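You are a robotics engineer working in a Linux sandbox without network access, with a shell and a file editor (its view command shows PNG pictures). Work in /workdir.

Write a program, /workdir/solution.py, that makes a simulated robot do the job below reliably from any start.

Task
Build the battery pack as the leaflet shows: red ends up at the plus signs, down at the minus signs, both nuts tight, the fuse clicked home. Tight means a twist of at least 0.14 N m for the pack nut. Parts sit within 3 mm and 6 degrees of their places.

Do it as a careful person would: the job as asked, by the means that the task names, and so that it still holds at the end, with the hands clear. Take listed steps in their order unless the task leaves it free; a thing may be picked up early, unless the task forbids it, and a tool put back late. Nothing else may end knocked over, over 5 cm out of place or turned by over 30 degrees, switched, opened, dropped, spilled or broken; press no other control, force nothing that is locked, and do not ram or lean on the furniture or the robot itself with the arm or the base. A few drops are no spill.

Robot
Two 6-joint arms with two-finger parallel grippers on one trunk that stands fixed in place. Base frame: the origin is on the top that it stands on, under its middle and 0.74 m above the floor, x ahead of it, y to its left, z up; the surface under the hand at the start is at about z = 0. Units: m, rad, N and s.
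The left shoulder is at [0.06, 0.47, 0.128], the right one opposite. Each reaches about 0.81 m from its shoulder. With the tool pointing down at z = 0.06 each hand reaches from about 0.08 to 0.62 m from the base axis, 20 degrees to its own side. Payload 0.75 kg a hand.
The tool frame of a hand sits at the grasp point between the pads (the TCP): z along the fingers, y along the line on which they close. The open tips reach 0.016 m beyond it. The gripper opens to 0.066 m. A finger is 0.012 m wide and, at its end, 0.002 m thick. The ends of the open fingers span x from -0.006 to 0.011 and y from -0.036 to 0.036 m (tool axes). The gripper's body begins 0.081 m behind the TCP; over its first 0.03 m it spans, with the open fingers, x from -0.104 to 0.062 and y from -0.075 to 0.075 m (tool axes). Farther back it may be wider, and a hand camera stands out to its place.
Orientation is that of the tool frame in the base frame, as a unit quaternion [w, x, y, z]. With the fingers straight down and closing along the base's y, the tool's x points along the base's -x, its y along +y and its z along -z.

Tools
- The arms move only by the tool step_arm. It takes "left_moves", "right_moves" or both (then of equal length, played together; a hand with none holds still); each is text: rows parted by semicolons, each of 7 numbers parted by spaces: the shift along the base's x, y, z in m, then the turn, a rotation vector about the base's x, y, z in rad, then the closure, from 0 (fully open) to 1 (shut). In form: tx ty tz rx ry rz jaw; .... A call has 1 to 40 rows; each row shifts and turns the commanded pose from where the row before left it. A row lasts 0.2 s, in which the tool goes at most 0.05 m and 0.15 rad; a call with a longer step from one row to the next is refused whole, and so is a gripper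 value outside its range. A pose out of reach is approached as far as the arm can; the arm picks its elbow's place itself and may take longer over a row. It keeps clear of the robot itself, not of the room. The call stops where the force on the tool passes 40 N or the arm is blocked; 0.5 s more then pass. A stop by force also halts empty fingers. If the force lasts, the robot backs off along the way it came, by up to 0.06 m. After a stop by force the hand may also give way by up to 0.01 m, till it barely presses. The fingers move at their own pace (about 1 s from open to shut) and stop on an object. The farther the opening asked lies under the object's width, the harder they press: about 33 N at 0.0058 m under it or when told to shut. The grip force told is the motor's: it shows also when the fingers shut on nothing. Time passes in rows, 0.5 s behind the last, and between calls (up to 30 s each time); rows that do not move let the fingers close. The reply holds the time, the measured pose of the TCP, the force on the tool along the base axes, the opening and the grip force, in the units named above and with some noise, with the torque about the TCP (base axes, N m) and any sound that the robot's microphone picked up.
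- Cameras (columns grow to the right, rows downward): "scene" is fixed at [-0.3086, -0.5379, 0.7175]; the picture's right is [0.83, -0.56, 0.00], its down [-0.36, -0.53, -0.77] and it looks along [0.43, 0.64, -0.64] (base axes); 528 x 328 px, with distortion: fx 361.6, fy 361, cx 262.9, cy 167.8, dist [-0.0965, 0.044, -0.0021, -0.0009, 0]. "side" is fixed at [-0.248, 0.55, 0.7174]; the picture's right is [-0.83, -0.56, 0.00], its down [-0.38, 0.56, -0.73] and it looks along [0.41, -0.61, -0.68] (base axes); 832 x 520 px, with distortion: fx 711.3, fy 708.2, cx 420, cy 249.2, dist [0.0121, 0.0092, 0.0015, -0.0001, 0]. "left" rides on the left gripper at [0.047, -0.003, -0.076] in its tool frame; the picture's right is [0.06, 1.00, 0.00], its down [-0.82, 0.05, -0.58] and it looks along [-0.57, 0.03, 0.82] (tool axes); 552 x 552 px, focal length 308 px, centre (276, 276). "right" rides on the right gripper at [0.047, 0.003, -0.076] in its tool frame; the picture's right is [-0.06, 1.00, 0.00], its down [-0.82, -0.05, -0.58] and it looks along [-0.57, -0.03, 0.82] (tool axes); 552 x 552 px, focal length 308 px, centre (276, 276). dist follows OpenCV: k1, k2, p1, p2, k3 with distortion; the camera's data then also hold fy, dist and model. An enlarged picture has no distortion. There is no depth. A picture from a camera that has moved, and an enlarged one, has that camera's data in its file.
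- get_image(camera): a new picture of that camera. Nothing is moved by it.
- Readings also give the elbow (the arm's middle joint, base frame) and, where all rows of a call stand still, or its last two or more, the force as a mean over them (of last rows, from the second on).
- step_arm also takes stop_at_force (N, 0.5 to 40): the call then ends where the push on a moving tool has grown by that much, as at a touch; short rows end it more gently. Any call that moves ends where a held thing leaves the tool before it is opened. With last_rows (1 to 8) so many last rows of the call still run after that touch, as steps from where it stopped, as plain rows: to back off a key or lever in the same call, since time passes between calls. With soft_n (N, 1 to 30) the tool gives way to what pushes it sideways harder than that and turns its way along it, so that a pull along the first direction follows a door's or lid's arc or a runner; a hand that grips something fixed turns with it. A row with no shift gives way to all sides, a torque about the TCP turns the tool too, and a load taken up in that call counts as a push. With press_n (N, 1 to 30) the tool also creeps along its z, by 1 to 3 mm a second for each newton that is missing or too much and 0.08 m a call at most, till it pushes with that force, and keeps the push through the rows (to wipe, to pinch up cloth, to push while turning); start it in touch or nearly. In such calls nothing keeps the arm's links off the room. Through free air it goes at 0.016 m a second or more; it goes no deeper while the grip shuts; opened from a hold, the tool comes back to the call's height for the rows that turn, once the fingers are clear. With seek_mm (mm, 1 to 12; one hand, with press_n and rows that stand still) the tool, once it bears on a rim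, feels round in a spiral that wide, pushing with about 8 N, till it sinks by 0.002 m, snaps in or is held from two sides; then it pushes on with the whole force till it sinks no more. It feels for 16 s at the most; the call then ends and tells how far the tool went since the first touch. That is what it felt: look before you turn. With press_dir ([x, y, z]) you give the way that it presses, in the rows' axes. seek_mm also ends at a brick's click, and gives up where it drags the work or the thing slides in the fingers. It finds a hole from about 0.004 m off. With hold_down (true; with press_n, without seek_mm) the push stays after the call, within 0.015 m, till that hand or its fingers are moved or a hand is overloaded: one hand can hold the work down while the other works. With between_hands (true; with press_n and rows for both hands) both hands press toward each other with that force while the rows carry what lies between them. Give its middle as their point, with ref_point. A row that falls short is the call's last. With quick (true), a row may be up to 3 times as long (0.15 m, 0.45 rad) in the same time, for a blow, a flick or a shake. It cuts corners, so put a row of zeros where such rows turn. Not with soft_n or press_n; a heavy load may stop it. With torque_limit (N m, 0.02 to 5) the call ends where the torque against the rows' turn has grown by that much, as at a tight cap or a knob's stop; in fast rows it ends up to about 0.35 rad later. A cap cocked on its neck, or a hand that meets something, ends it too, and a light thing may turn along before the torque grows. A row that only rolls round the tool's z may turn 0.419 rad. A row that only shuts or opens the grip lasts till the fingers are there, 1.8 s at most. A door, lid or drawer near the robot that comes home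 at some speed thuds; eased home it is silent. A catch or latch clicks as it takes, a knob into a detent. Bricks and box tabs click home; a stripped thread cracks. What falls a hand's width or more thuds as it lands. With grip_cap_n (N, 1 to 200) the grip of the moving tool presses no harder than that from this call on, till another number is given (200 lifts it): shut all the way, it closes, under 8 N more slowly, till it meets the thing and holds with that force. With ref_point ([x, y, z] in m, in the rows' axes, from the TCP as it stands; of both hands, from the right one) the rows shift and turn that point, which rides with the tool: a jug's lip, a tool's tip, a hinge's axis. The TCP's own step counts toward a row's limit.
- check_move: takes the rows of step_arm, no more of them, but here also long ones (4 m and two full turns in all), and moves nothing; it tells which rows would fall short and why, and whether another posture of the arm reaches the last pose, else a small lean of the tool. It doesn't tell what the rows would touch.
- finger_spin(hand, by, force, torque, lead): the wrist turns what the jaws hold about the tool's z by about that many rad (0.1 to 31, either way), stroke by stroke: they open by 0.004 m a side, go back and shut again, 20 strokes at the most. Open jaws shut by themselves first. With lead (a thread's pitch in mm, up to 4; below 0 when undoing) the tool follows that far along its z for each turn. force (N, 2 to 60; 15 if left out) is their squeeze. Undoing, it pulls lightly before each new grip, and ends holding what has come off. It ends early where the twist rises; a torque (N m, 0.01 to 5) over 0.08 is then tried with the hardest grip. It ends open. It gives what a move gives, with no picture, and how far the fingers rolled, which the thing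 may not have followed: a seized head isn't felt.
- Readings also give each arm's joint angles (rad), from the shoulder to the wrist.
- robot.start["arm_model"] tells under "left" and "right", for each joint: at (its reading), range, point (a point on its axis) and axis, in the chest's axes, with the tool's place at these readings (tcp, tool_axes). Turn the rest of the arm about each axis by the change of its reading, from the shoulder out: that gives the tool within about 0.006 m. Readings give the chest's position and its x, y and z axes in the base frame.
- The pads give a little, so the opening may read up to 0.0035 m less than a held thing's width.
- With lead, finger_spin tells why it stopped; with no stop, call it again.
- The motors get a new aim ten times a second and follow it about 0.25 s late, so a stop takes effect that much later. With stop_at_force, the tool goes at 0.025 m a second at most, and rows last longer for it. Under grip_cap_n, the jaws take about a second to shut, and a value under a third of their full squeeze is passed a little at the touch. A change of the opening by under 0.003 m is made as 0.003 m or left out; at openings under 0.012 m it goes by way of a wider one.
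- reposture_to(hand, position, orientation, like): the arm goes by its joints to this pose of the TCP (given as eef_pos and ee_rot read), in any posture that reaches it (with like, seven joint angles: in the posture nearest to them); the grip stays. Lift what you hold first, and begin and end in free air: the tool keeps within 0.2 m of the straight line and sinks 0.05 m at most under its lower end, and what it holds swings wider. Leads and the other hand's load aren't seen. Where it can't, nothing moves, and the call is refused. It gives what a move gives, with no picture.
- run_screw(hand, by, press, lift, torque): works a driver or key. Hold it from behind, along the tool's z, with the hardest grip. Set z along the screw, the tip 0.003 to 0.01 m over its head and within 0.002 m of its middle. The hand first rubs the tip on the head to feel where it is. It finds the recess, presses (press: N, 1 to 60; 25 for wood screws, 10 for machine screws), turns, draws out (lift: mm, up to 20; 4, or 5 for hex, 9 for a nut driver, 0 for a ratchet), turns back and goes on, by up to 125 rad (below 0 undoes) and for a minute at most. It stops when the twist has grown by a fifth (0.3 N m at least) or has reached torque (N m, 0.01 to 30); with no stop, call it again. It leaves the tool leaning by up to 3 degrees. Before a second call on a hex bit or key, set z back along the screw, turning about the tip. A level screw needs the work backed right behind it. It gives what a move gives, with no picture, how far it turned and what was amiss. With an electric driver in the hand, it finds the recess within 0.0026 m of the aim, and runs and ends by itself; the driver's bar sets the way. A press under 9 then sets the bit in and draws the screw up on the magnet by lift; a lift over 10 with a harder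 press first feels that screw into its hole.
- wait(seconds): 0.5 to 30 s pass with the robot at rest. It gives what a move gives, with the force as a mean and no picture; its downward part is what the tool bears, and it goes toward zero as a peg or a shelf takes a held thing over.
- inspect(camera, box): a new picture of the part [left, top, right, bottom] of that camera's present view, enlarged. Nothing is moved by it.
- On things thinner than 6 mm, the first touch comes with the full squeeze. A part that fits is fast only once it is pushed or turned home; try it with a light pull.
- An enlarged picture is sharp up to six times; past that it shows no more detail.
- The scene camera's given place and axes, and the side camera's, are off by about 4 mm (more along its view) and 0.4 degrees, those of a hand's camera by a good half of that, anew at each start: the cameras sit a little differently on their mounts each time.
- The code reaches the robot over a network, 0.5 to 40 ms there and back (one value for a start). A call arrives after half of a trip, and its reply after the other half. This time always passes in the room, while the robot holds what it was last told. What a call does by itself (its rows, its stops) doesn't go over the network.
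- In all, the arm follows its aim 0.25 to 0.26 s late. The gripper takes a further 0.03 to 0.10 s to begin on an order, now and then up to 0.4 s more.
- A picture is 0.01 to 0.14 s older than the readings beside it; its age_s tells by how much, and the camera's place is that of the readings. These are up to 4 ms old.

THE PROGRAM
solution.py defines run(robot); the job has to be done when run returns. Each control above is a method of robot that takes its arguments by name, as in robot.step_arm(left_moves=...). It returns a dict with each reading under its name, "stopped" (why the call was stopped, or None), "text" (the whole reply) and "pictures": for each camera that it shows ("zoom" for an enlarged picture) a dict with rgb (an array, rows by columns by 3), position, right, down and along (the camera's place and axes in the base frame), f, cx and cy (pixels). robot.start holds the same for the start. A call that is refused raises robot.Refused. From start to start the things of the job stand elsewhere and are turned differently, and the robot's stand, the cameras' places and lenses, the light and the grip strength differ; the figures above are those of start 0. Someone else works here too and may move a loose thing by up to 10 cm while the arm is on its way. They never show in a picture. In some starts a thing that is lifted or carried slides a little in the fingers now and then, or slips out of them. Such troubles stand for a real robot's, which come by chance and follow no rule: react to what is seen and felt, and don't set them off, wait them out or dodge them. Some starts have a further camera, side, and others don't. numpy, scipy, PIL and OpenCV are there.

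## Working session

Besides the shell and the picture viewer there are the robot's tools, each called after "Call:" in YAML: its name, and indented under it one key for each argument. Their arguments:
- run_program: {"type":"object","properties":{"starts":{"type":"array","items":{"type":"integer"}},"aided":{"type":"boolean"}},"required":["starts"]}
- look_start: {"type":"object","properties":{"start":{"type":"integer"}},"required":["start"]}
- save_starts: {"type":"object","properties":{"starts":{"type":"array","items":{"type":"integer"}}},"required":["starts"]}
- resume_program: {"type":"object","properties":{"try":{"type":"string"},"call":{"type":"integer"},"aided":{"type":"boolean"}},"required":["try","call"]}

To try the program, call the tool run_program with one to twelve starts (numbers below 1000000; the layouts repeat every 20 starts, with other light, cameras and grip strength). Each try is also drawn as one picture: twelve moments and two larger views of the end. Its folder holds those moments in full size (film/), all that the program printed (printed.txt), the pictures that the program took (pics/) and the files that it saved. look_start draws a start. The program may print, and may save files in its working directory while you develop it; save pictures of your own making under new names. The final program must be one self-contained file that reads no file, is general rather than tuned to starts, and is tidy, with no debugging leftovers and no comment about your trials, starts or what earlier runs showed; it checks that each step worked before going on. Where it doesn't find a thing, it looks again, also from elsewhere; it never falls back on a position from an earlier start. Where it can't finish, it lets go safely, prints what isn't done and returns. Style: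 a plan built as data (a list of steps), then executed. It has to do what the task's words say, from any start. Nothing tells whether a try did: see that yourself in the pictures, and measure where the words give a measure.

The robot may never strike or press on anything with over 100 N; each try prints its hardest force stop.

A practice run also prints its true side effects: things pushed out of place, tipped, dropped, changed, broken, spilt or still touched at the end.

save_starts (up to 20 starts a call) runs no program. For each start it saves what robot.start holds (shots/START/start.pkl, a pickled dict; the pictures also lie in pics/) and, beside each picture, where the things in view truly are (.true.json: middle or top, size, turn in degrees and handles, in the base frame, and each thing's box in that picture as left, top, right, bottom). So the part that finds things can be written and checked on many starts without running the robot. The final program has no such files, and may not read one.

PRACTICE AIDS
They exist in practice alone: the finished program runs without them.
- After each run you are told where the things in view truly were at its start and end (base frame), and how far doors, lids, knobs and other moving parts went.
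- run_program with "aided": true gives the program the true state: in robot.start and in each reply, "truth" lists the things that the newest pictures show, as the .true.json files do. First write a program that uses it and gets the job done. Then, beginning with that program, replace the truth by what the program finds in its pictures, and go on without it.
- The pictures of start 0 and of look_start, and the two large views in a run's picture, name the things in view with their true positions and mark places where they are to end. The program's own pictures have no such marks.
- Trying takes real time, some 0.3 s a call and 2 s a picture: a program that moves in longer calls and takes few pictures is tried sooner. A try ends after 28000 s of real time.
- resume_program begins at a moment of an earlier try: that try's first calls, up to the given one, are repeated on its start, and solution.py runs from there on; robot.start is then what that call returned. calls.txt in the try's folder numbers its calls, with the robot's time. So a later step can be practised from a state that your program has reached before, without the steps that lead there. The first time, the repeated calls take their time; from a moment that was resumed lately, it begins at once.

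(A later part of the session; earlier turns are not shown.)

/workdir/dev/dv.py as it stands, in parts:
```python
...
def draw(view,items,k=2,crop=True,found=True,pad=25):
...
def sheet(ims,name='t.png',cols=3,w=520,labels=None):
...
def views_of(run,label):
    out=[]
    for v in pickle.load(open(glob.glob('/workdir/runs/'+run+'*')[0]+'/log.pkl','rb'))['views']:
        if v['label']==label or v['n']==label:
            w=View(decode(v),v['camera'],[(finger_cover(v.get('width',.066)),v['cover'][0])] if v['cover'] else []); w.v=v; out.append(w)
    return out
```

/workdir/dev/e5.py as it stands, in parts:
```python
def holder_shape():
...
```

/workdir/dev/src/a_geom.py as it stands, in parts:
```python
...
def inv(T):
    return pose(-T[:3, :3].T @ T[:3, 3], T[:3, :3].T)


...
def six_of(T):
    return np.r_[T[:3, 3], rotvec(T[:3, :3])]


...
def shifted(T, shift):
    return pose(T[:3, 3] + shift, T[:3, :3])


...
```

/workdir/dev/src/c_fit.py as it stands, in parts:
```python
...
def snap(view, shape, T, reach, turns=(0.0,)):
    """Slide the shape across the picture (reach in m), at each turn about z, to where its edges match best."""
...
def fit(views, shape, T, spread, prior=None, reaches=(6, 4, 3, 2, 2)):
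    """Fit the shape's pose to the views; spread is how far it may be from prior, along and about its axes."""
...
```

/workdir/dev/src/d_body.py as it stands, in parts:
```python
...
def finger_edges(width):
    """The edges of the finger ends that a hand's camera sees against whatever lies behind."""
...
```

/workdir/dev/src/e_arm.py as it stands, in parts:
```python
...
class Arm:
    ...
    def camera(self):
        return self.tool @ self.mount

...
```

```bash
cd /workdir && cat dev/e5.py dev/e7.py dev/v.py dev/dv.py dev/show.py
```

```text
def holder_shape():
    s=[Box((-62,62),(-30,30),(0,6.2),DARK,3,crease=LIGHT,foot=False)]
    for i in(-1,0,1):
        for j in(-1,1):
            plus=(i==0)==(j>0); p=RED_RIM if plus else BLUE_RIM; x,y=i*24,j*12
            s+=[Rod(x,y,(6,26.8),12.1),disc(x,y,28,12.1,p,3),disc(x,y,26.8,9.3,minus(p),3)]
    for i in(-1,1):
        s+=[Rod(i*52,0,(20,73),3.4,DARK,(),3),Rod(i*52,0,(76,92),2.5,ANY,(),2.),Box((-36,36),sorted((i*24,i*26)),(6,26)),disc(i*52,0,93.5,1.5,LIGHT,0.4)]
    return s
def corners(T,xs,ys,zs): return apply(T,np.array(list(itertools.product(xs,ys,zs)))*MM)
def goto(b,arm,T,pace=FAST):
    q=arm.chain.solve(T,arm.joints)
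    if q is None: trace('unreachable'); return False
    b.follow({arm:arm.sweep(q)},pace); return True
def down(p,yaw,pitch=0): return pose(p,rot(yaw*EZ)@about_y(-pitch)@fingers_down(0))
def calibrate(b,robot):
    cal=Calibration(b.arms); S=holder_shape()
    t=truth(robot,'cell holder')[0]; H=flat(*t['centre'][:2],0,t['yaw']*DEG)
    b.follow({a:a.line(down((0.26,0.2*a.chain.sign,0.3),0)) for a in b.arms})
    for a in b.arms:
        v=b.view(a); v.cover=[]; E=finger_edges(a.width); F=fit([v],E,snap(v,E,a.tool,.006),[.004]*3+[.005]*3,a.tool); cal.add_fingers(a,v,F); keep('fingers',v,[(E,F.pose)],side=a.side,tool=a.tool)
    for a in b.arms:
        sg=a.chain.sign
        for off,yaw,pit in (((0.03,.07,.16),-2.2,0),((0.0,.12,.15),-1.57,.6),((-.06,.04,.16),-0.4,0)):
            if not goto(b,a,down(H[:3,3]+np.array(off)*[1,sg,1],yaw*sg,pit)): continue
            v=b.view(a,corners(H,(-75,75),(-45,45),(0,100)))
            F=max((fit([v],S,snap(v,S,H@nudge(np.r_[0,0,0,tx,ty,0]),.03,np.radians([-4,0,4])),[.03]*3+[.1]*3,reaches=(14,10,6,4,3,2,2)) for tx,ty in((0,0),(.06,0),(-.06,0),(0,.06),(0,-.06))),key=lambda f:f.share)
            keep('holder',v,[(S,F.pose)],read=a.read,side=a.side)
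            if F.share>.5: cal.add(a,v,F); w=cal.solve(); H=cal.thing
            trace(a.side,F.share,F.count,'worst',w,a.offsets/DEG,six_of(inv(MOUNTS[a.side])@a.mount)*np.repeat([1e3,57.3],3),H[:2,3]*1e3)
        goto(b,a,down((0.09,0.22*sg,0.3),0))
    return cal
def run(robot):
    _LOG['truth']=robot.start['truth']
    b=Body(robot); cal=calibrate(b,robot); H=cal.thing; _LOG['H']=H; _LOG['cal']=cal.values
    for a in b.arms: keep('survey',b.view(a),[],side=a.side)
    b.follow({a:a.line(down((0.28,0.22*a.chain.sign,0.3),0)) for a in b.arms})
    for a in b.arms: keep('survey',b.view(a),[],side=a.side)
    a=b.right
    for n,looks in(('protection board',((0,0,.05),(1.57,0,.06),(1.57,.5,.07))),('pack nut',((1.0,0,.05),(1.57,.5,.06))),('blade fuse',((1.57,0,.05),(0.3,0,.05)))):
        t=[t for t in _LOG['truth'] if t['name']==n][0]; c=np.array(t['centre'])
        for yaw,pit,z in looks:
            T=down(c+[0,0,.01],yaw,pit)@pose((0,0,-z))
            if goto(b,a,T):
                keep(n,b.view(a),[]); h=(65 if 'board' in n else 20); keep(n+' zoom',b.view(a,corners(pose(c),(-h,h),(-h,h),(-5,5))),[])
# usage: v.py run [label-regex|n-range] [cols] [w]   -> t.png
import sys,re,pickle,glob,cv2,numpy as np
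run=glob.glob('/workdir/runs/'+sys.argv[1]+'*')[0]; L=pickle.load(open(run+'/log.pkl','rb'))['views']
sel=sys.argv[2] if len(sys.argv)>2 else '.'; cols=int(sys.argv[3]) if len(sys.argv)>3 else 4; w=int(sys.argv[4]) if len(sys.argv)>4 else 440
m=re.fullmatch(r'(\d+)-(\d+)',sel)
L=[v for v in L if (int(m[1])<=v['n']<=int(m[2]) if m else str(v['n']) in sel.split(',') if re.fullmatch(r'[\d,]+',sel) else re.search(sel,v['label']))][:cols*5]
out=[]
for v in L:
    im=cv2.imdecode(np.frombuffer(v['rgb'],np.uint8),1); k=w/max(im.shape[:2]); im=cv2.resize(im,None,fx=k,fy=k,interpolation=cv2.INTER_AREA if k<1 else cv2.INTER_CUBIC)
    for T,(P,px,n,f) in v['items']:
        for p,ff in zip(px,f): cv2.circle(im,tuple(((p+.5)*k*16-8).astype(int)),14,(0,255,255) if abs(ff)<1 else (255,0,255),-1,cv2.LINE_AA,4)
    o=np.zeros((w,w,3),np.uint8); o[:im.shape[0],:im.shape[1]]=im[:w,:w]
    for c,t in(((0,0,0),3),((0,255,255),1)): cv2.putText(o,f"{v['n']} {v['label']}",(3,14),0,.5,c,t)
    out.append(o)
while len(out)%cols: out.append(np.zeros((w,w,3),np.uint8))
cv2.imwrite('/workdir/dev/t.png',np.vstack([np.hstack(out[i:i+cols]) for i in range(0,len(out),cols)]))
# dev helpers
import glob,pickle,sys,os
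_here=os.path.dirname(os.path.abspath(__file__))
for _f in sorted(glob.glob(_here+'/src/*.py')): exec(compile(open(_f).read(),_f,'exec'))
np.set_printoptions(precision=2,suppress=True,linewidth=200)
def campose(p):
    R=np.c_[p['right'],p['down'],p['along']]; u,_,v=np.linalg.svd(R); return pose(p['position'],u@v)
def decode(p):
    p=dict(p)
    if isinstance(p['rgb'],bytes): p['rgb']=cv2.imdecode(np.frombuffer(p['rgb'],np.uint8),1)[:,:,::-1]
    return p
def draw(view,items,k=2,crop=True,found=True,pad=25):
    im=cv2.resize(np.clip(view.rgb,0,255).astype(np.uint8)[:,:,::-1],None,fx=k,fy=k,interpolation=cv2.INTER_CUBIC).copy(); allp=[]
    for shape,T in items:
        P,px,n,f=find_edges(view,shape,T,2); allp.append(px)
        for p,ff in zip(px,f):
            c=(0,255,255) if abs(ff)<1 else (255,0,255)
            cv2.circle(im,tuple(((p+.5)*k*16-8).astype(int)),16,c,-1,cv2.LINE_AA,4)
    if crop and len(np.vstack(allp)):
        a=np.vstack(allp); c=(a.min(0)+a.max(0))/2; h=(a.max(0)-a.min(0)).max()/2+pad
        lo=np.maximum((c-h)*k,0).astype(int); hi=((c+h)*k).astype(int); im=im[lo[1]:hi[1],lo[0]:hi[0]]
    return im
def sheet(ims,name='t.png',cols=3,w=520,labels=None):
    out=[]
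    for i,im in enumerate(ims):
        s=w/max(im.shape[:2]); im=cv2.resize(im,None,fx=s,fy=s,interpolation=cv2.INTER_AREA if s<1 else cv2.INTER_CUBIC)
        o=np.zeros((w,w,3),np.uint8); o[:im.shape[0],:im.shape[1]]=im[:w,:w]
        if labels: cv2.putText(o,str(labels[i]),(3,14),0,.5,(0,0,0),3); cv2.putText(o,str(labels[i]),(3,14),0,.5,(0,255,255),1)
        out.append(o)
    while len(out)%cols: out.append(np.zeros((w,w,3),np.uint8))
    cv2.imwrite(_here+'/'+name,np.vstack([np.hstack(out[i:i+cols]) for i in range(0,len(out),cols)]))
def refine_dims(make,d,free,obs,iters=6,reach=2.5,pspread=None):
    """obs: list of [views, T]; joint fit of dims and poses"""
    for it in range(iters):
        S=make(d); Sk=[make({**d,k:d[k]+1e-3}) for k in free]; H=np.eye(len(free))*0.3; g=np.zeros(len(free)); tot=[]
        for o in obs:
            views,T=o; o[1]=T=fit(views,S,T,pspread or [.01]*3+[.05]*3,reaches=(3,2,2)).pose
            A=[];B=[];r=[]
            for v in views:
                P,px,n,f=find_edges(v,S,T,reach); ok=np.isfinite(f); P,px,n,f=P[ok],px[ok],n[ok],f[ok]
                if not len(P): continue
                eye=apply(inv(T),v.camera[:3,3]); cols=[]
                for s in Sk:
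                    Q=np.vstack([p.edges(eye) for p in s])[:,:3]; dd=np.linalg.norm(P[:,None]-Q[None],axis=2); Q=np.where(dd.min(1)[:,None]<5e-6,Q[dd.argmin(1)],P)
                    cols.append(np.sum((v.project(apply(T,Q))-px)*n,1)*1e3)
                A.append(np.stack(cols,1)); r.append(f)
                B.append(np.stack([np.sum((v.project(apply(T@nudge(1e-6*s),P))-px)*n,1)*1e6 for s in np.eye(6)],1))
            if not A: continue
            A,B,r=np.vstack(A),np.vstack(B),np.concatenate(r); w=1/(1+(r/1.0)**2); tot.append(r)
            K=np.linalg.inv(B.T@(w[:,None]*B)+np.diag(1/np.square(pspread or [.01]*3+[.05]*3))); AB=A.T@(w[:,None]*B)
            H+=A.T@(w[:,None]*A)-AB@K@AB.T; g+=A.T@(w*r)-AB@K@(B.T@(w*r))
        s=np.linalg.solve(H,g)
        for k,x in zip(free,s): d[k]+=x
        tot=np.concatenate(tot)
    print('med|r|',np.median(np.abs(tot)).round(3),len(tot),{k:round(float(d[k]),2) for k in free})
    return d
def plot(series,title='',w=420,h=260,xs=None):
    im=np.full((h,w,3),255,np.uint8); lo=min(np.nanmin(s) for s in series); hi=max(np.nanmax(s) for s in series)+1e-9
    st=10**np.floor(np.log10((hi-lo)/2)); st*= 2 if (hi-lo)/st>10 else 1
    Y=lambda y:int(h-8-(y-lo)/(hi-lo)*(h-26))
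    for g in np.arange(np.ceil(lo/st)*st,hi,st): cv2.line(im,(0,Y(g)),(w,Y(g)),(220,220,220)); cv2.putText(im,f'{g:.3g}',(0,Y(g)),0,.33,(0,0,0))
    for s,c in zip(series,[(200,80,0),(0,0,220),(0,150,0),(150,0,150),(0,150,200),(0,0,0)]):
        x=np.linspace(28,w-4,len(s)) if xs is None else 28+(np.array(xs)-min(xs))/(max(xs)-min(xs))*(w-32)
        pts=[(int(a),Y(b)) for a,b in zip(x,s) if np.isfinite(b)]
        if xs is None: cv2.polylines(im,[np.array(pts)],False,c,1,cv2.LINE_AA)
        for p in pts: cv2.circle(im,p,2,c,-1)
    cv2.putText(im,title,(40,12),0,.42,(0,0,0)); return im

def trace(*a): print(*a)
def keep(*a,**k): pass
def views_of(run,label):
    out=[]
    for v in pickle.load(open(glob.glob('/workdir/runs/'+run+'*')[0]+'/log.pkl','rb'))['views']:
        if v['label']==label or v['n']==label:
            w=View(decode(v),v['camera'],[(finger_cover(v.get('width',.066)),v['cover'][0])] if v['cover'] else []); w.v=v; out.append(w)
    return out
import json,glob,pickle,numpy as np
for s in range(20):
    th={}
    allt=[]
    for f in glob.glob(f'shots/{s}/pics/*.true.json'):
        for t in json.load(open(f))['things']:
            k=(t['name'],tuple(t['centre']))
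            th[k]=t
    d=pickle.load(open(f'shots/{s}/start.pkl','rb'))
    print('== start',s, 'side',d['pictures']['side']['position'],d['pictures']['side']['rgb'].shape,round(d['pictures']['side']['f']),'scene',d['pictures']['scene']['position'],d['pictures']['scene']['rgb'].shape,round(d['pictures']['scene']['f']), d['pictures']['left']['rgb'].shape, d['pictures']['left']['f'])
    print('   L',d['left_eef_pos'],'R',d['right_eef_pos'], d['arm_model']['left']['point'][1])
    print('   cells', [ (t['centre'],t['tilt']) for k,t in sorted(th.items()) if k[0]=='pack cell'])
    print('   ', '; '.join(f"{k[0].split()[-1] if 'tray' not in k[0] else k[0]} {t['centre']} {t['yaw']:.0f} t{t['tilt']}" for k,t in sorted(th.items()) if k[0]!='pack cell'))
```

```bash
cd /workdir && for s in 0 3 7 10 11 14 15 18; do echo == $s; grep -v '>>' runs/010_start$s/printed.txt | cut -c1-200; done
```

```text
== 0
[  5     7] left 0.86 436 worst 1.013 [-0.    0.06  0.05 -0.14  0.82  0.02] [ 0.14 -3.56 -1.04  0.07  0.01 -0.02] [120.36  16.34]
[  7    11] left 0.871 444 worst 1.013 [ 0.   -0.03  0.15 -0.15  0.93  1.49] [ 0.05 -3.73 -0.97  0.    0.05 -0.02] [122.14  16.62]
[  9    15] left 0.913 400 worst 1.204 [-0.   -0.    0.11 -0.02  0.84  1.51] [ 0.01 -3.51 -0.96  0.2   0.07 -0.01] [122.09  16.21]
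[ 12    23] right 0.817 407 worst 1.201 [ 0.44  0.62  0.35 -1.12 -1.44  0.26] [ 2.14  1.94  0.27  0.03 -0.03  0.32] [125.67  16.68]
[ 14    27] right 0.86 437 worst 2.584 [ 0.24  0.98 -0.36 -0.77 -0.67 -0.09] [ 2.33  1.6   1.11 -0.01 -0.17  0.27] [124.98  16.71]
[ 16    31] right 0.831 417 worst 4.934 [ 0.53  0.72 -0.26 -0.74 -0.33  0.63] [ 2.11  0.81  2.53 -0.31 -0.36  0.11] [123.    17.06]
[ 43    55] real 134.982 cpu 11.083
== 3
[  5     7] left 0.798 408 worst 0.426 [-0.    0.33  0.23 -6.47  0.8   0.31] [-1.49 -0.6   0.59  0.02 -0.01 -0.1 ] [197.41   0.37]
[  7    11] left 0.701 323 worst 0.661 [-0.    0.35  0.2  -6.42  1.09  3.08] [-1.37 -0.76  0.6  -0.08 -0.07 -0.13] [200.48  -0.69]
[  9    15] left 0.886 443 worst 1.017 [ 0.    0.39  0.17 -6.41  1.11  3.2 ] [-1.41 -0.87  0.69 -0.16 -0.04 -0.11] [200.58  -0.99]
[ 12    23] right 0.606 306 worst 2.778 [ 2.5   1.15 -2.16 -4.58  2.4   3.52] [-1.05  1.36  3.71  0.27  0.13  0.19] [180.98  -7.21]
[ 14    27] right 0.708 327 worst 6.517 [ 2.27  0.62 -0.68 -4.15  1.09  3.01] [-0.37  1.5   3.67  0.38 -0.26  0.06] [181.08  -9.22]
[ 16    32] right 0.888 451 worst 7.086 [ 2.05  0.57 -0.43 -4.41  1.01  2.59] [-0.7   1.07  3.68 -0.15  0.09  0.23] [181.38 -11.08]
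[ 43    55] real 138.643 cpu 10.782
== 7
[  5     7] left 0.916 414 worst 0.319 [ 0.    0.03  0.    0.23 -2.11 -0.04] [ 0.8  -0.48 -1.47  0.02  0.03 -0.05] [284.93  59.89]
[  7    11] left 0.906 460 worst 0.638 [ 0.    0.19 -0.27  0.08 -1.81 -3.04] [ 0.78 -0.66 -1.43 -0.08  0.04 -0.05] [282.07  61.51]
[  9    15] left 0.862 437 worst 1.223 [ 0.    0.03 -0.1   0.21 -1.92 -3.06] [ 1.07 -0.42 -1.33  0.12 -0.12 -0.09] [281.36  61.74]
[ 12    23] right 0.74 347 worst 1.22 [-0.04 -0.04 -0.07  0.21 -1.64  1.31] [-0.23 -0.79 -0.58  0.04 -0.01 -0.07] [280.82  61.44]
[ 14    27] right 0.86 437 worst 1.179 [ 0.04 -0.13  0.06  0.13 -1.61  1.4 ] [-0.18 -0.79 -0.58  0.03 -0.03 -0.08] [280.37  61.01]
[ 16    32] right 0.648 332 worst 8.434 [-0.05 -0.4   0.06  0.39 -1.33  1.19] [ 0.21  0.37 -0.64  0.86 -0.25 -0.16] [279.9  59.6]
[ 43    56] real 142.143 cpu 11.162
== 10
[  5     7] left 0.864 427 worst 0.499 [ 0.    0.1   0.08 -2.71  1.71  0.12] [ 0.96 -0.9   0.09  0.05  0.03 -0.18] [301.33  16.37]
[  7    11] left 0.855 435 worst 0.774 [-0.    0.16 -0.04 -2.76  1.84  2.14] [ 1.1  -1.02  0.07 -0.04 -0.04 -0.2 ] [304.17  15.39]
[  9    15] left 0.87 462 worst 1.181 [-0.    0.11 -0.01 -2.69  1.72  2.16] [ 1.36 -0.83  0.14  0.13 -0.18 -0.24] [304.12  15.29]
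[ 12    24] right 0.643 328 worst 1.186 [ 1.47 -0.27 -0.61 -0.44 -0.18  1.1 ] [ 0.34 -0.48  5.48  0.11  0.03 -0.03] [298.48  12.01]
[ 14    27] right 0.82 418 worst 5.946 [ 0.5  -0.36  0.1   0.89 -1.34 -0.69] [ 0.78  0.3   5.63  0.67 -0.23 -0.12] [301.08  12.29]
[ 16    32] right 0.821 407 worst 6.971 [ 0.47 -0.26  0.12  0.93 -1.31 -0.88] [ 0.79  0.12  5.62  0.5  -0.18 -0.09] [300.42  11.73]
[ 43    56] real 140.666 cpu 11.13
== 11
[  5     6] left 0.839 390 worst 0.455 [ 0.   -0.09 -0.07  1.04 -1.12 -0.05] [-3.69 -1.1   5.05  0.02 -0.05 -0.12] [295.78 -18.95]
[  7    10] left 0.88 448 worst 0.727 [-0.   -0.11 -0.03  1.05 -1.   -1.61] [-3.68 -1.11  5.05  0.01 -0.05 -0.12] [293.42 -17.55]
[  9    15] left 0.791 404 worst 1.589 [ 0.   -0.25  0.16  0.92 -1.23 -1.69] [-3.13 -1.19  5.14 -0.06 -0.38 -0.23] [293.28 -17.36]
[ 12    23] right 0.857 400 worst 1.593 [ 0.57  0.19  0.1  -1.25 -2.15  3.27] [-1.93 -2.27 -1.49  0.08 -0.08  0.1 ] [298.01 -15.22]
[ 14    27] right 0.85 432 worst 1.627 [ 0.5   0.3  -0.04 -1.25 -2.04  2.78] [-1.8  -2.35 -1.4   0.06 -0.14  0.08] [298.17 -15.76]
[ 16    31] right 0.835 424 worst 2.119 [ 0.5   0.38 -0.1  -1.16 -1.98  2.75] [-1.6  -2.35 -1.45  0.08 -0.25  0.05] [298.08 -15.64]
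[ 43    55] real 135.772 cpu 11.175
== 14
[  5     7] left 0.866 440 worst 0.679 [ 0.    0.04  0.03 -1.67 -0.54  0.04] [ 0.68 -1.19 -3.04  0.03  0.04 -0.23] [233.45  85.55]
[  7    11] left 0.806 404 worst 0.814 [ 0.   -0.26  0.45 -1.83 -0.85 -1.29] [ 0.88 -1.18 -3.21  0.01 -0.06 -0.25] [232.    87.29]
[  9    15] left 0.882 417 worst 0.787 [ 0.   -0.29  0.49 -1.88 -0.86 -1.43] [ 0.97 -1.18 -3.25 -0.03 -0.12 -0.27] [231.7  87.6]
[ 12    23] right 0.829 407 worst 0.802 [-0.87 -0.11 -0.1   2.26  0.55 -2.06] [-1.3  -1.69  0.66  0.02  0.01 -0.03] [226.15  85.36]
[ 14    27] right 0.819 406 worst 0.834 [-0.83 -0.22  0.09  2.33  0.48 -1.93] [-1.29 -1.67  0.66  0.03  0.   -0.04] [225.47  85.26]
[ 16    31] right 0.795 399 worst 0.951 [-0.84 -0.2   0.05  2.43  0.45 -1.93] [-1.33 -1.42  0.63  0.22  0.01 -0.04] [225.44  85.43]
[ 43    55] real 130.997 cpu 11.037
== 15
[  5     7] left 0.848 431 worst 0.273 [-0.    0.16  0.09 -3.92 -1.92  0.07] [ 0.2   1.6  -1.26 -0.    0.01  0.06] [283.71  30.59]
[  7    11] left 0.751 352 worst 0.881 [ 0.    0.2   0.02 -4.04 -1.74  3.28] [ 0.33  1.57 -1.28 -0.03 -0.05  0.04] [287.59  29.38]
[  9    15] left 0.915 453 worst 1.203 [ 0.    0.21  0.03 -4.02 -1.75  3.36] [ 0.36  1.54 -1.18 -0.05 -0.07  0.03] [287.55  29.26]
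[ 12    23] right 0.71 362 worst 1.229 [ 0.39  0.01 -0.69 -0.41  2.41  0.92] [-1.47  2.16 -3.9   0.05  0.06  0.02] [269.16  20.12]
[ 14    27] right 0.711 329 worst 4.641 [-0.52  0.23 -0.64  0.56  1.69 -0.61] [-1.28  2.7  -3.76  0.39 -0.04 -0.02] [272.56  20.77]
[ 16    31] right 0.802 409 worst 5.252 [-0.55  0.36 -0.69  0.56  1.69 -0.66] [-1.21  2.49 -3.74  0.25 -0.05 -0.01] [272.8   20.65]
[ 43    55] real 139.13 cpu 10.916
== 18
[  5     7] left 0.924 416 worst 0.261 [-0.   -0.01 -0.02  3.6  -1.33 -0.1 ] [-0.6  -0.59 -0.33  0.01  0.   -0.05] [215.62  40.66]
[  7    10] left 0.876 445 worst 0.374 [ 0.   -0.01  0.    3.74 -1.5   1.82] [-0.63 -0.57 -0.31  0.03  0.02 -0.05] [217.48  38.99]
[  9    15] left 0.882 442 worst 0.611 [-0.   -0.06  0.05  3.75 -1.44  1.81] [-0.68 -0.62 -0.28 -0.02  0.05 -0.04] [217.09  39.22]
[ 12    22] right 0.8 345 worst 1.663 [-1.08 -0.72  0.47  3.7  -1.36 -0.65] [-0.99 -2.23  0.81 -0.09 -0.1   0.04] [227.38  43.33]
[ 14    26] right 0.853 434 worst 1.97 [-1.66 -0.35 -0.11  4.02 -1.48 -1.39] [-1.41 -2.09  0.8  -0.02  0.13  0.11] [230.93  45.54]
[ 16    30] right 0.715 359 worst 1.895 [-1.61 -0.19 -0.32  4.1  -1.46 -1.24] [-1.19 -1.98  0.71  0.13 -0.06  0.03] [231.52  46.45]
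[ 43    54] real 139.267 cpu 11.04
```

```bash
cd /workdir/dev && python v.py 010_start0 'holder|survey|fingers' 4 420
```

```text
(no output)
```

View /workdir/dev/t.png

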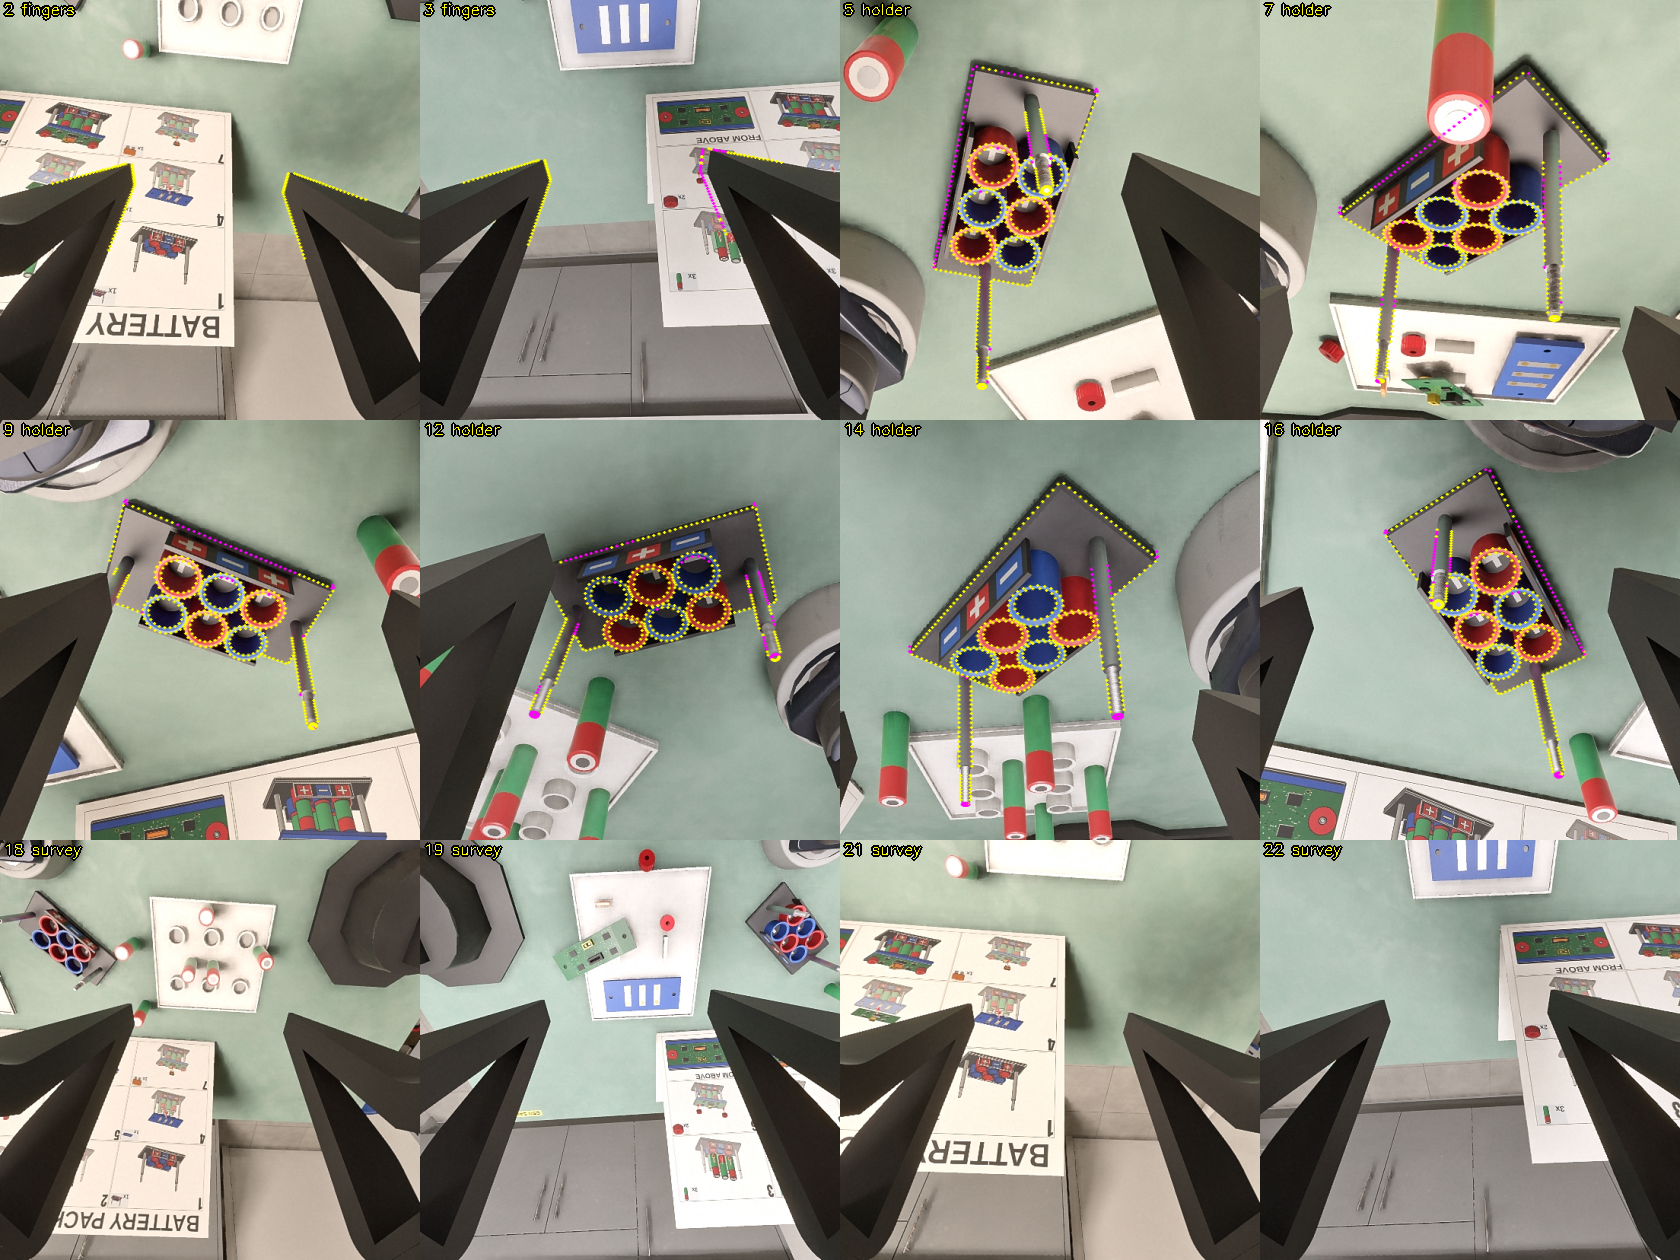

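View /workdir/start0/pics/000_side.png

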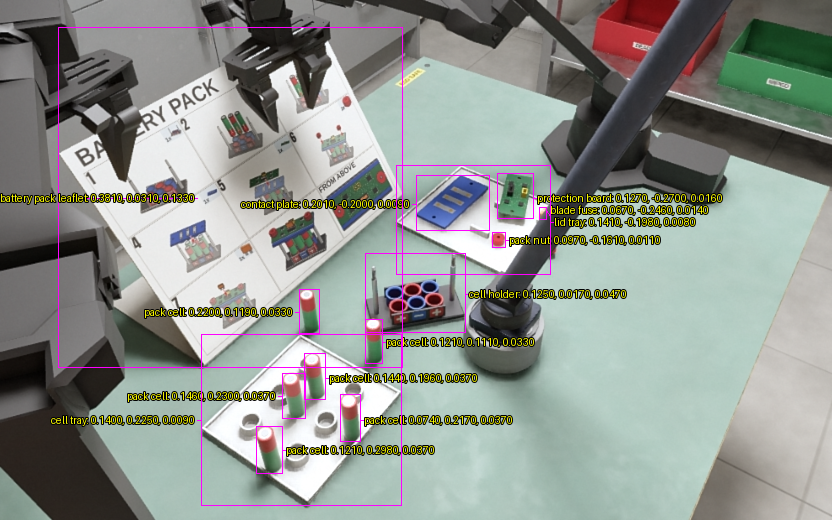

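```bash
cd /workdir/dev && cat > t12.py <<'E'
exec(open('dv.py').read())
ims=[];lab=[]
for s in (0,3,7,10,11,14,15,18):
    for v in views_of(f'010_start{s}','fingers'):
        v.cover=[]; E=finger_edges(.066); tool=v.v['tool']; T0=v.v['items'][0][0]
        best=None
        for dz in (-.004,0,.004):
          for rz in (-.0,):
            T=shifted(tool,dz*v.camera[:3,2])
            F=fit([v],E,snap(v,E,T,.007),[.004]*3+[.005]*3,tool)
            if best is None or F.share>best.share: best=F
        F0=fit([v],E,T0,[.004]*3+[.005]*3,tool)
        print(s,v.v['side'],round(F0.share,2),six_of(inv(tool)@F0.pose)*np.repeat([1e3,57.3],3),round(best.share,2),six_of(inv(tool)@best.pose)*np.repeat([1e3,57.3],3))
        ims.append(draw(v,[(E,best.pose)])); lab.append(f"{s} {v.v['side']}")
sheet(ims,cols=4,w=420,labels=lab)
E
python t12.py
```

```text
0 left 1.0 [-3.63  0.1  -1.29  0.12 -0.17  0.11] 1.0 [-3.63  0.1  -1.29  0.12 -0.17  0.11]
0 right 0.71 [ 1.77 -2.12  1.03  0.19 -0.13 -0.47] 0.97 [ 3.11 -0.6  -3.31 -0.12 -0.07 -0.07]
3 left 1.0 [-0.02  1.53 -1.   -0.06  0.06  0.14] 1.0 [-0.02  1.53 -1.   -0.06  0.05  0.13]
3 right 0.96 [ 2.92  0.89 -2.68  0.03  0.02 -0.22] 0.96 [ 2.92  0.89 -2.69  0.03  0.03 -0.23]
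7 left 0.97 [-1.27 -0.76  0.77  0.01 -0.12  0.1 ] 0.97 [-1.27 -0.76  0.76  0.   -0.12  0.1 ]
7 right 1.0 [-0.98  0.17 -0.18 -0.11 -0.17  0.05] 1.0 [-0.98  0.17 -0.18 -0.12 -0.17  0.05]
10 left 1.0 [-0.81 -0.94 -0.64 -0.09 -0.1   0.26] 1.0 [-0.81 -0.94 -0.64 -0.08 -0.1   0.26]
10 right 1.0 [ 2.66 -0.3  -4.95 -0.2  -0.14 -0.05] 1.0 [ 2.66 -0.3  -4.95 -0.2  -0.14 -0.05]
11 left 1.0 [ 2.22  3.69 -4.87 -0.06 -0.05  0.17] 1.0 [ 2.22  3.69 -4.87 -0.05 -0.05  0.17]
11 right 1.0 [-2.96  1.85 -0.14 -0.07 -0.12 -0.23] 1.0 [-2.96  1.85 -0.14 -0.07 -0.12 -0.23]
14 left 1.0 [-2.9  -0.51  1.97 -0.1  -0.04  0.35] 1.0 [-2.9  -0.52  1.96 -0.1  -0.04  0.35]
14 right 1.0 [-1.17  1.2  -1.43 -0.09 -0.16  0.01] 1.0 [-1.17  1.2  -1.43 -0.09 -0.16  0.01]
15 left 0.99 [ 0.56 -0.26  1.99  0.08 -0.04 -0.06] 0.99 [ 0.57 -0.26  1.99  0.08 -0.04 -0.06]
15 right 1.0 [-0.65  1.28  4.44 -0.07 -0.04 -0.04] 1.0 [-0.65  1.28  4.44 -0.07 -0.04 -0.04]
18 left 0.99 [-0.72  0.68  0.05  0.05 -0.1   0.12] 0.99 [-0.72  0.68  0.05  0.05 -0.1   0.12]
18 right 0.99 [-1.37  1.08 -1.75  0.   -0.02 -0.11] 0.99 [-1.37  1.08 -1.75  0.   -0.02 -0.11]
```

View /workdir/dev/t.png

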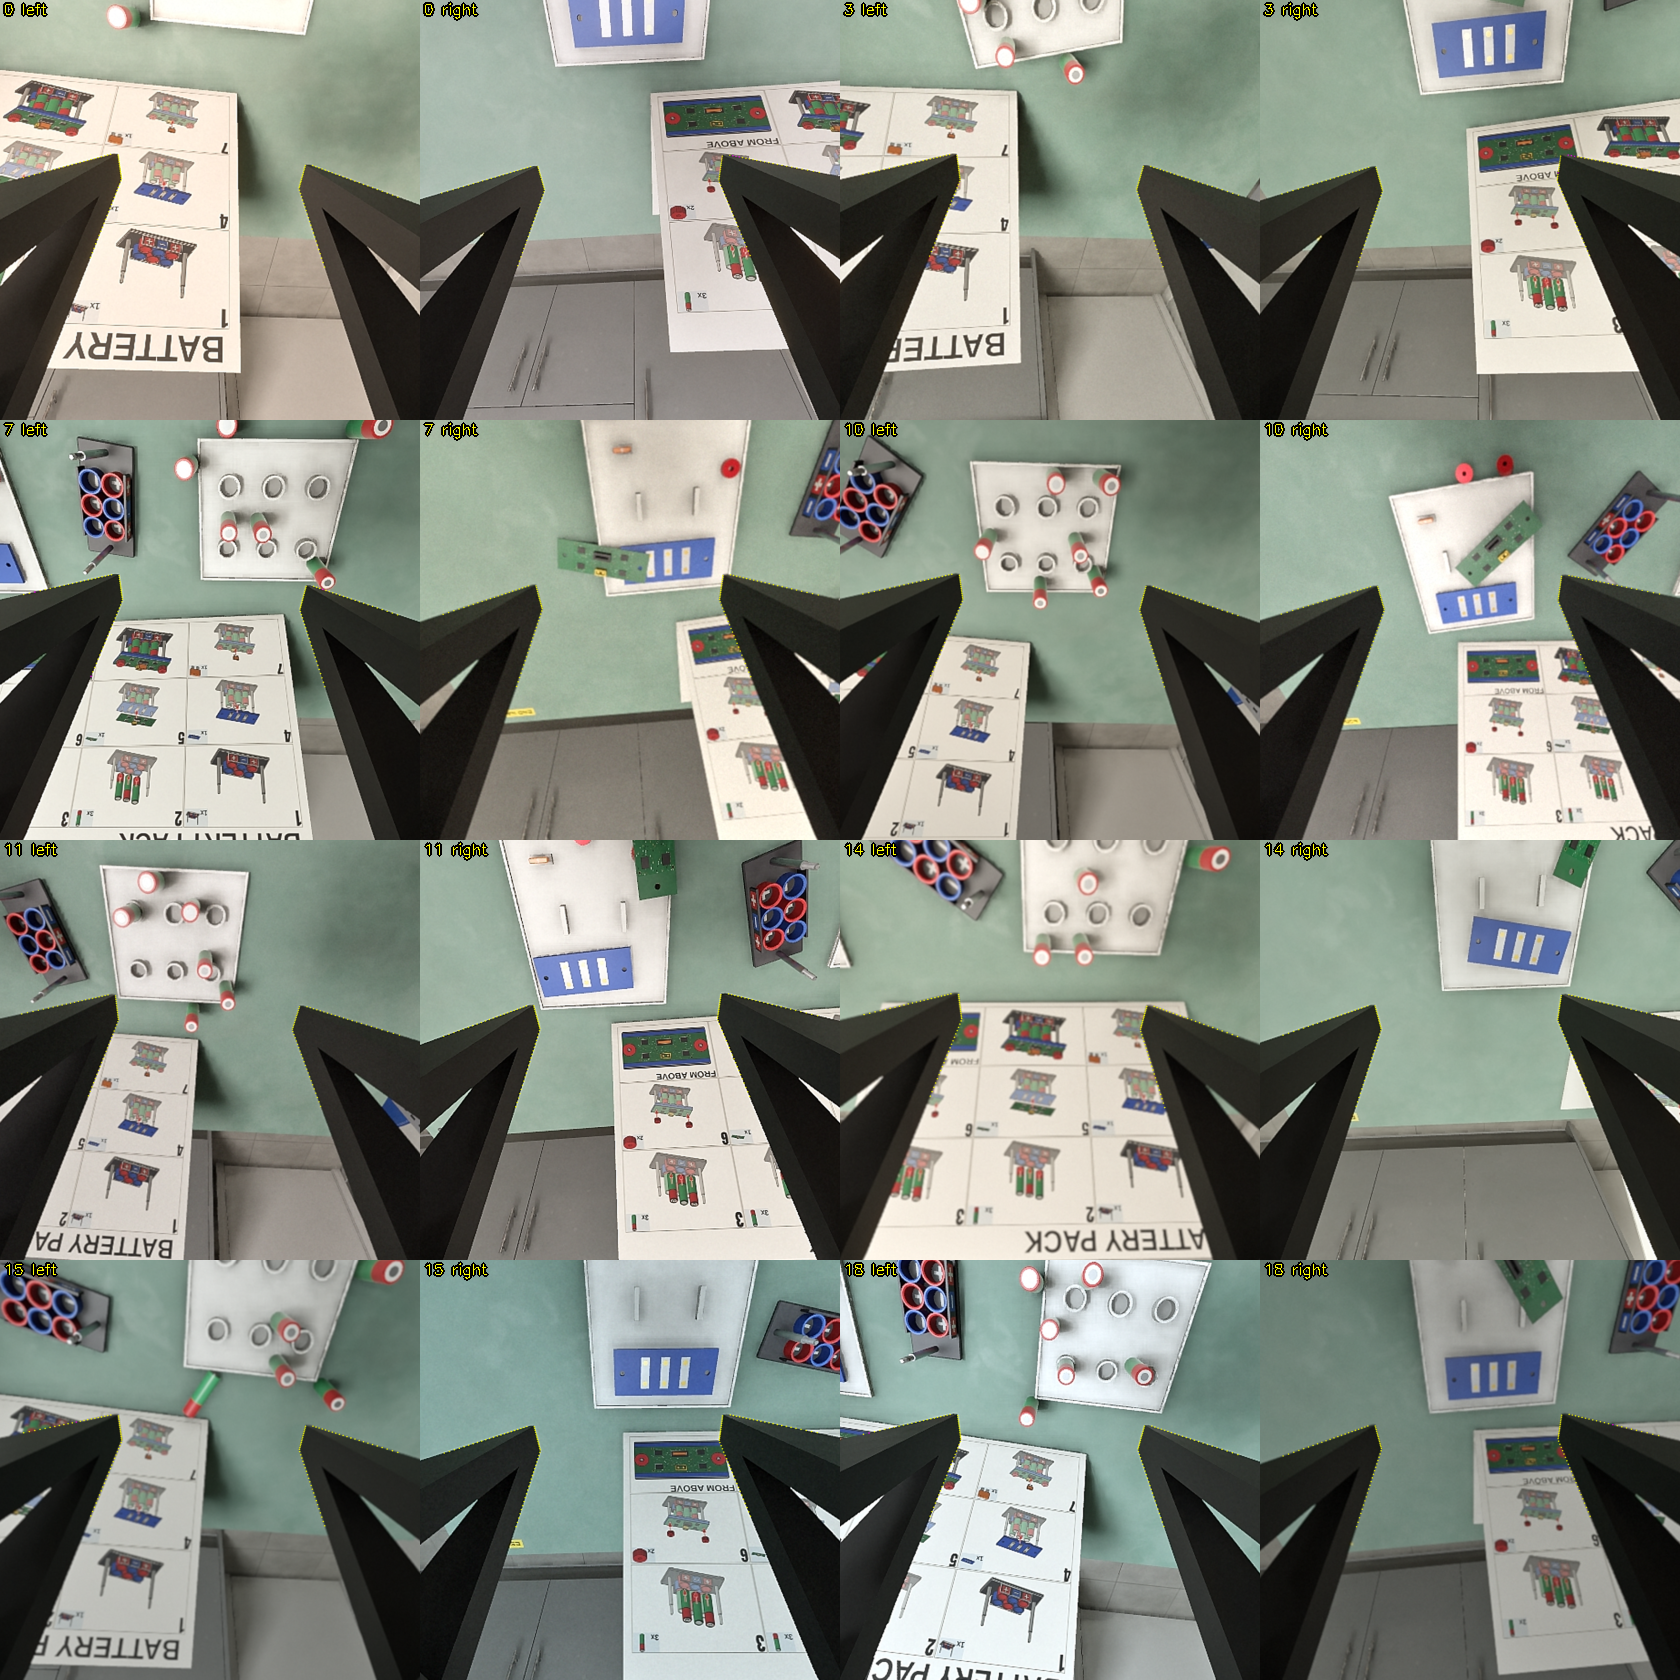

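```bash
cd /workdir/dev && cat > t13.py <<'E'
exec(open('dv.py').read()); exec(open('e5.py').read())
ims=[];lab=[]; S=holder_shape()
for s in (3,7,10,15):
    for v in views_of(f'010_start{s}','holder')[3:]:
        ims.append(draw(v,[(S,v.v['items'][0][0])])); lab.append(f"{s} {v.v['side']}")
sheet(ims,cols=4,w=440,labels=lab)
E
python t13.py
```

```text
(no output)
```

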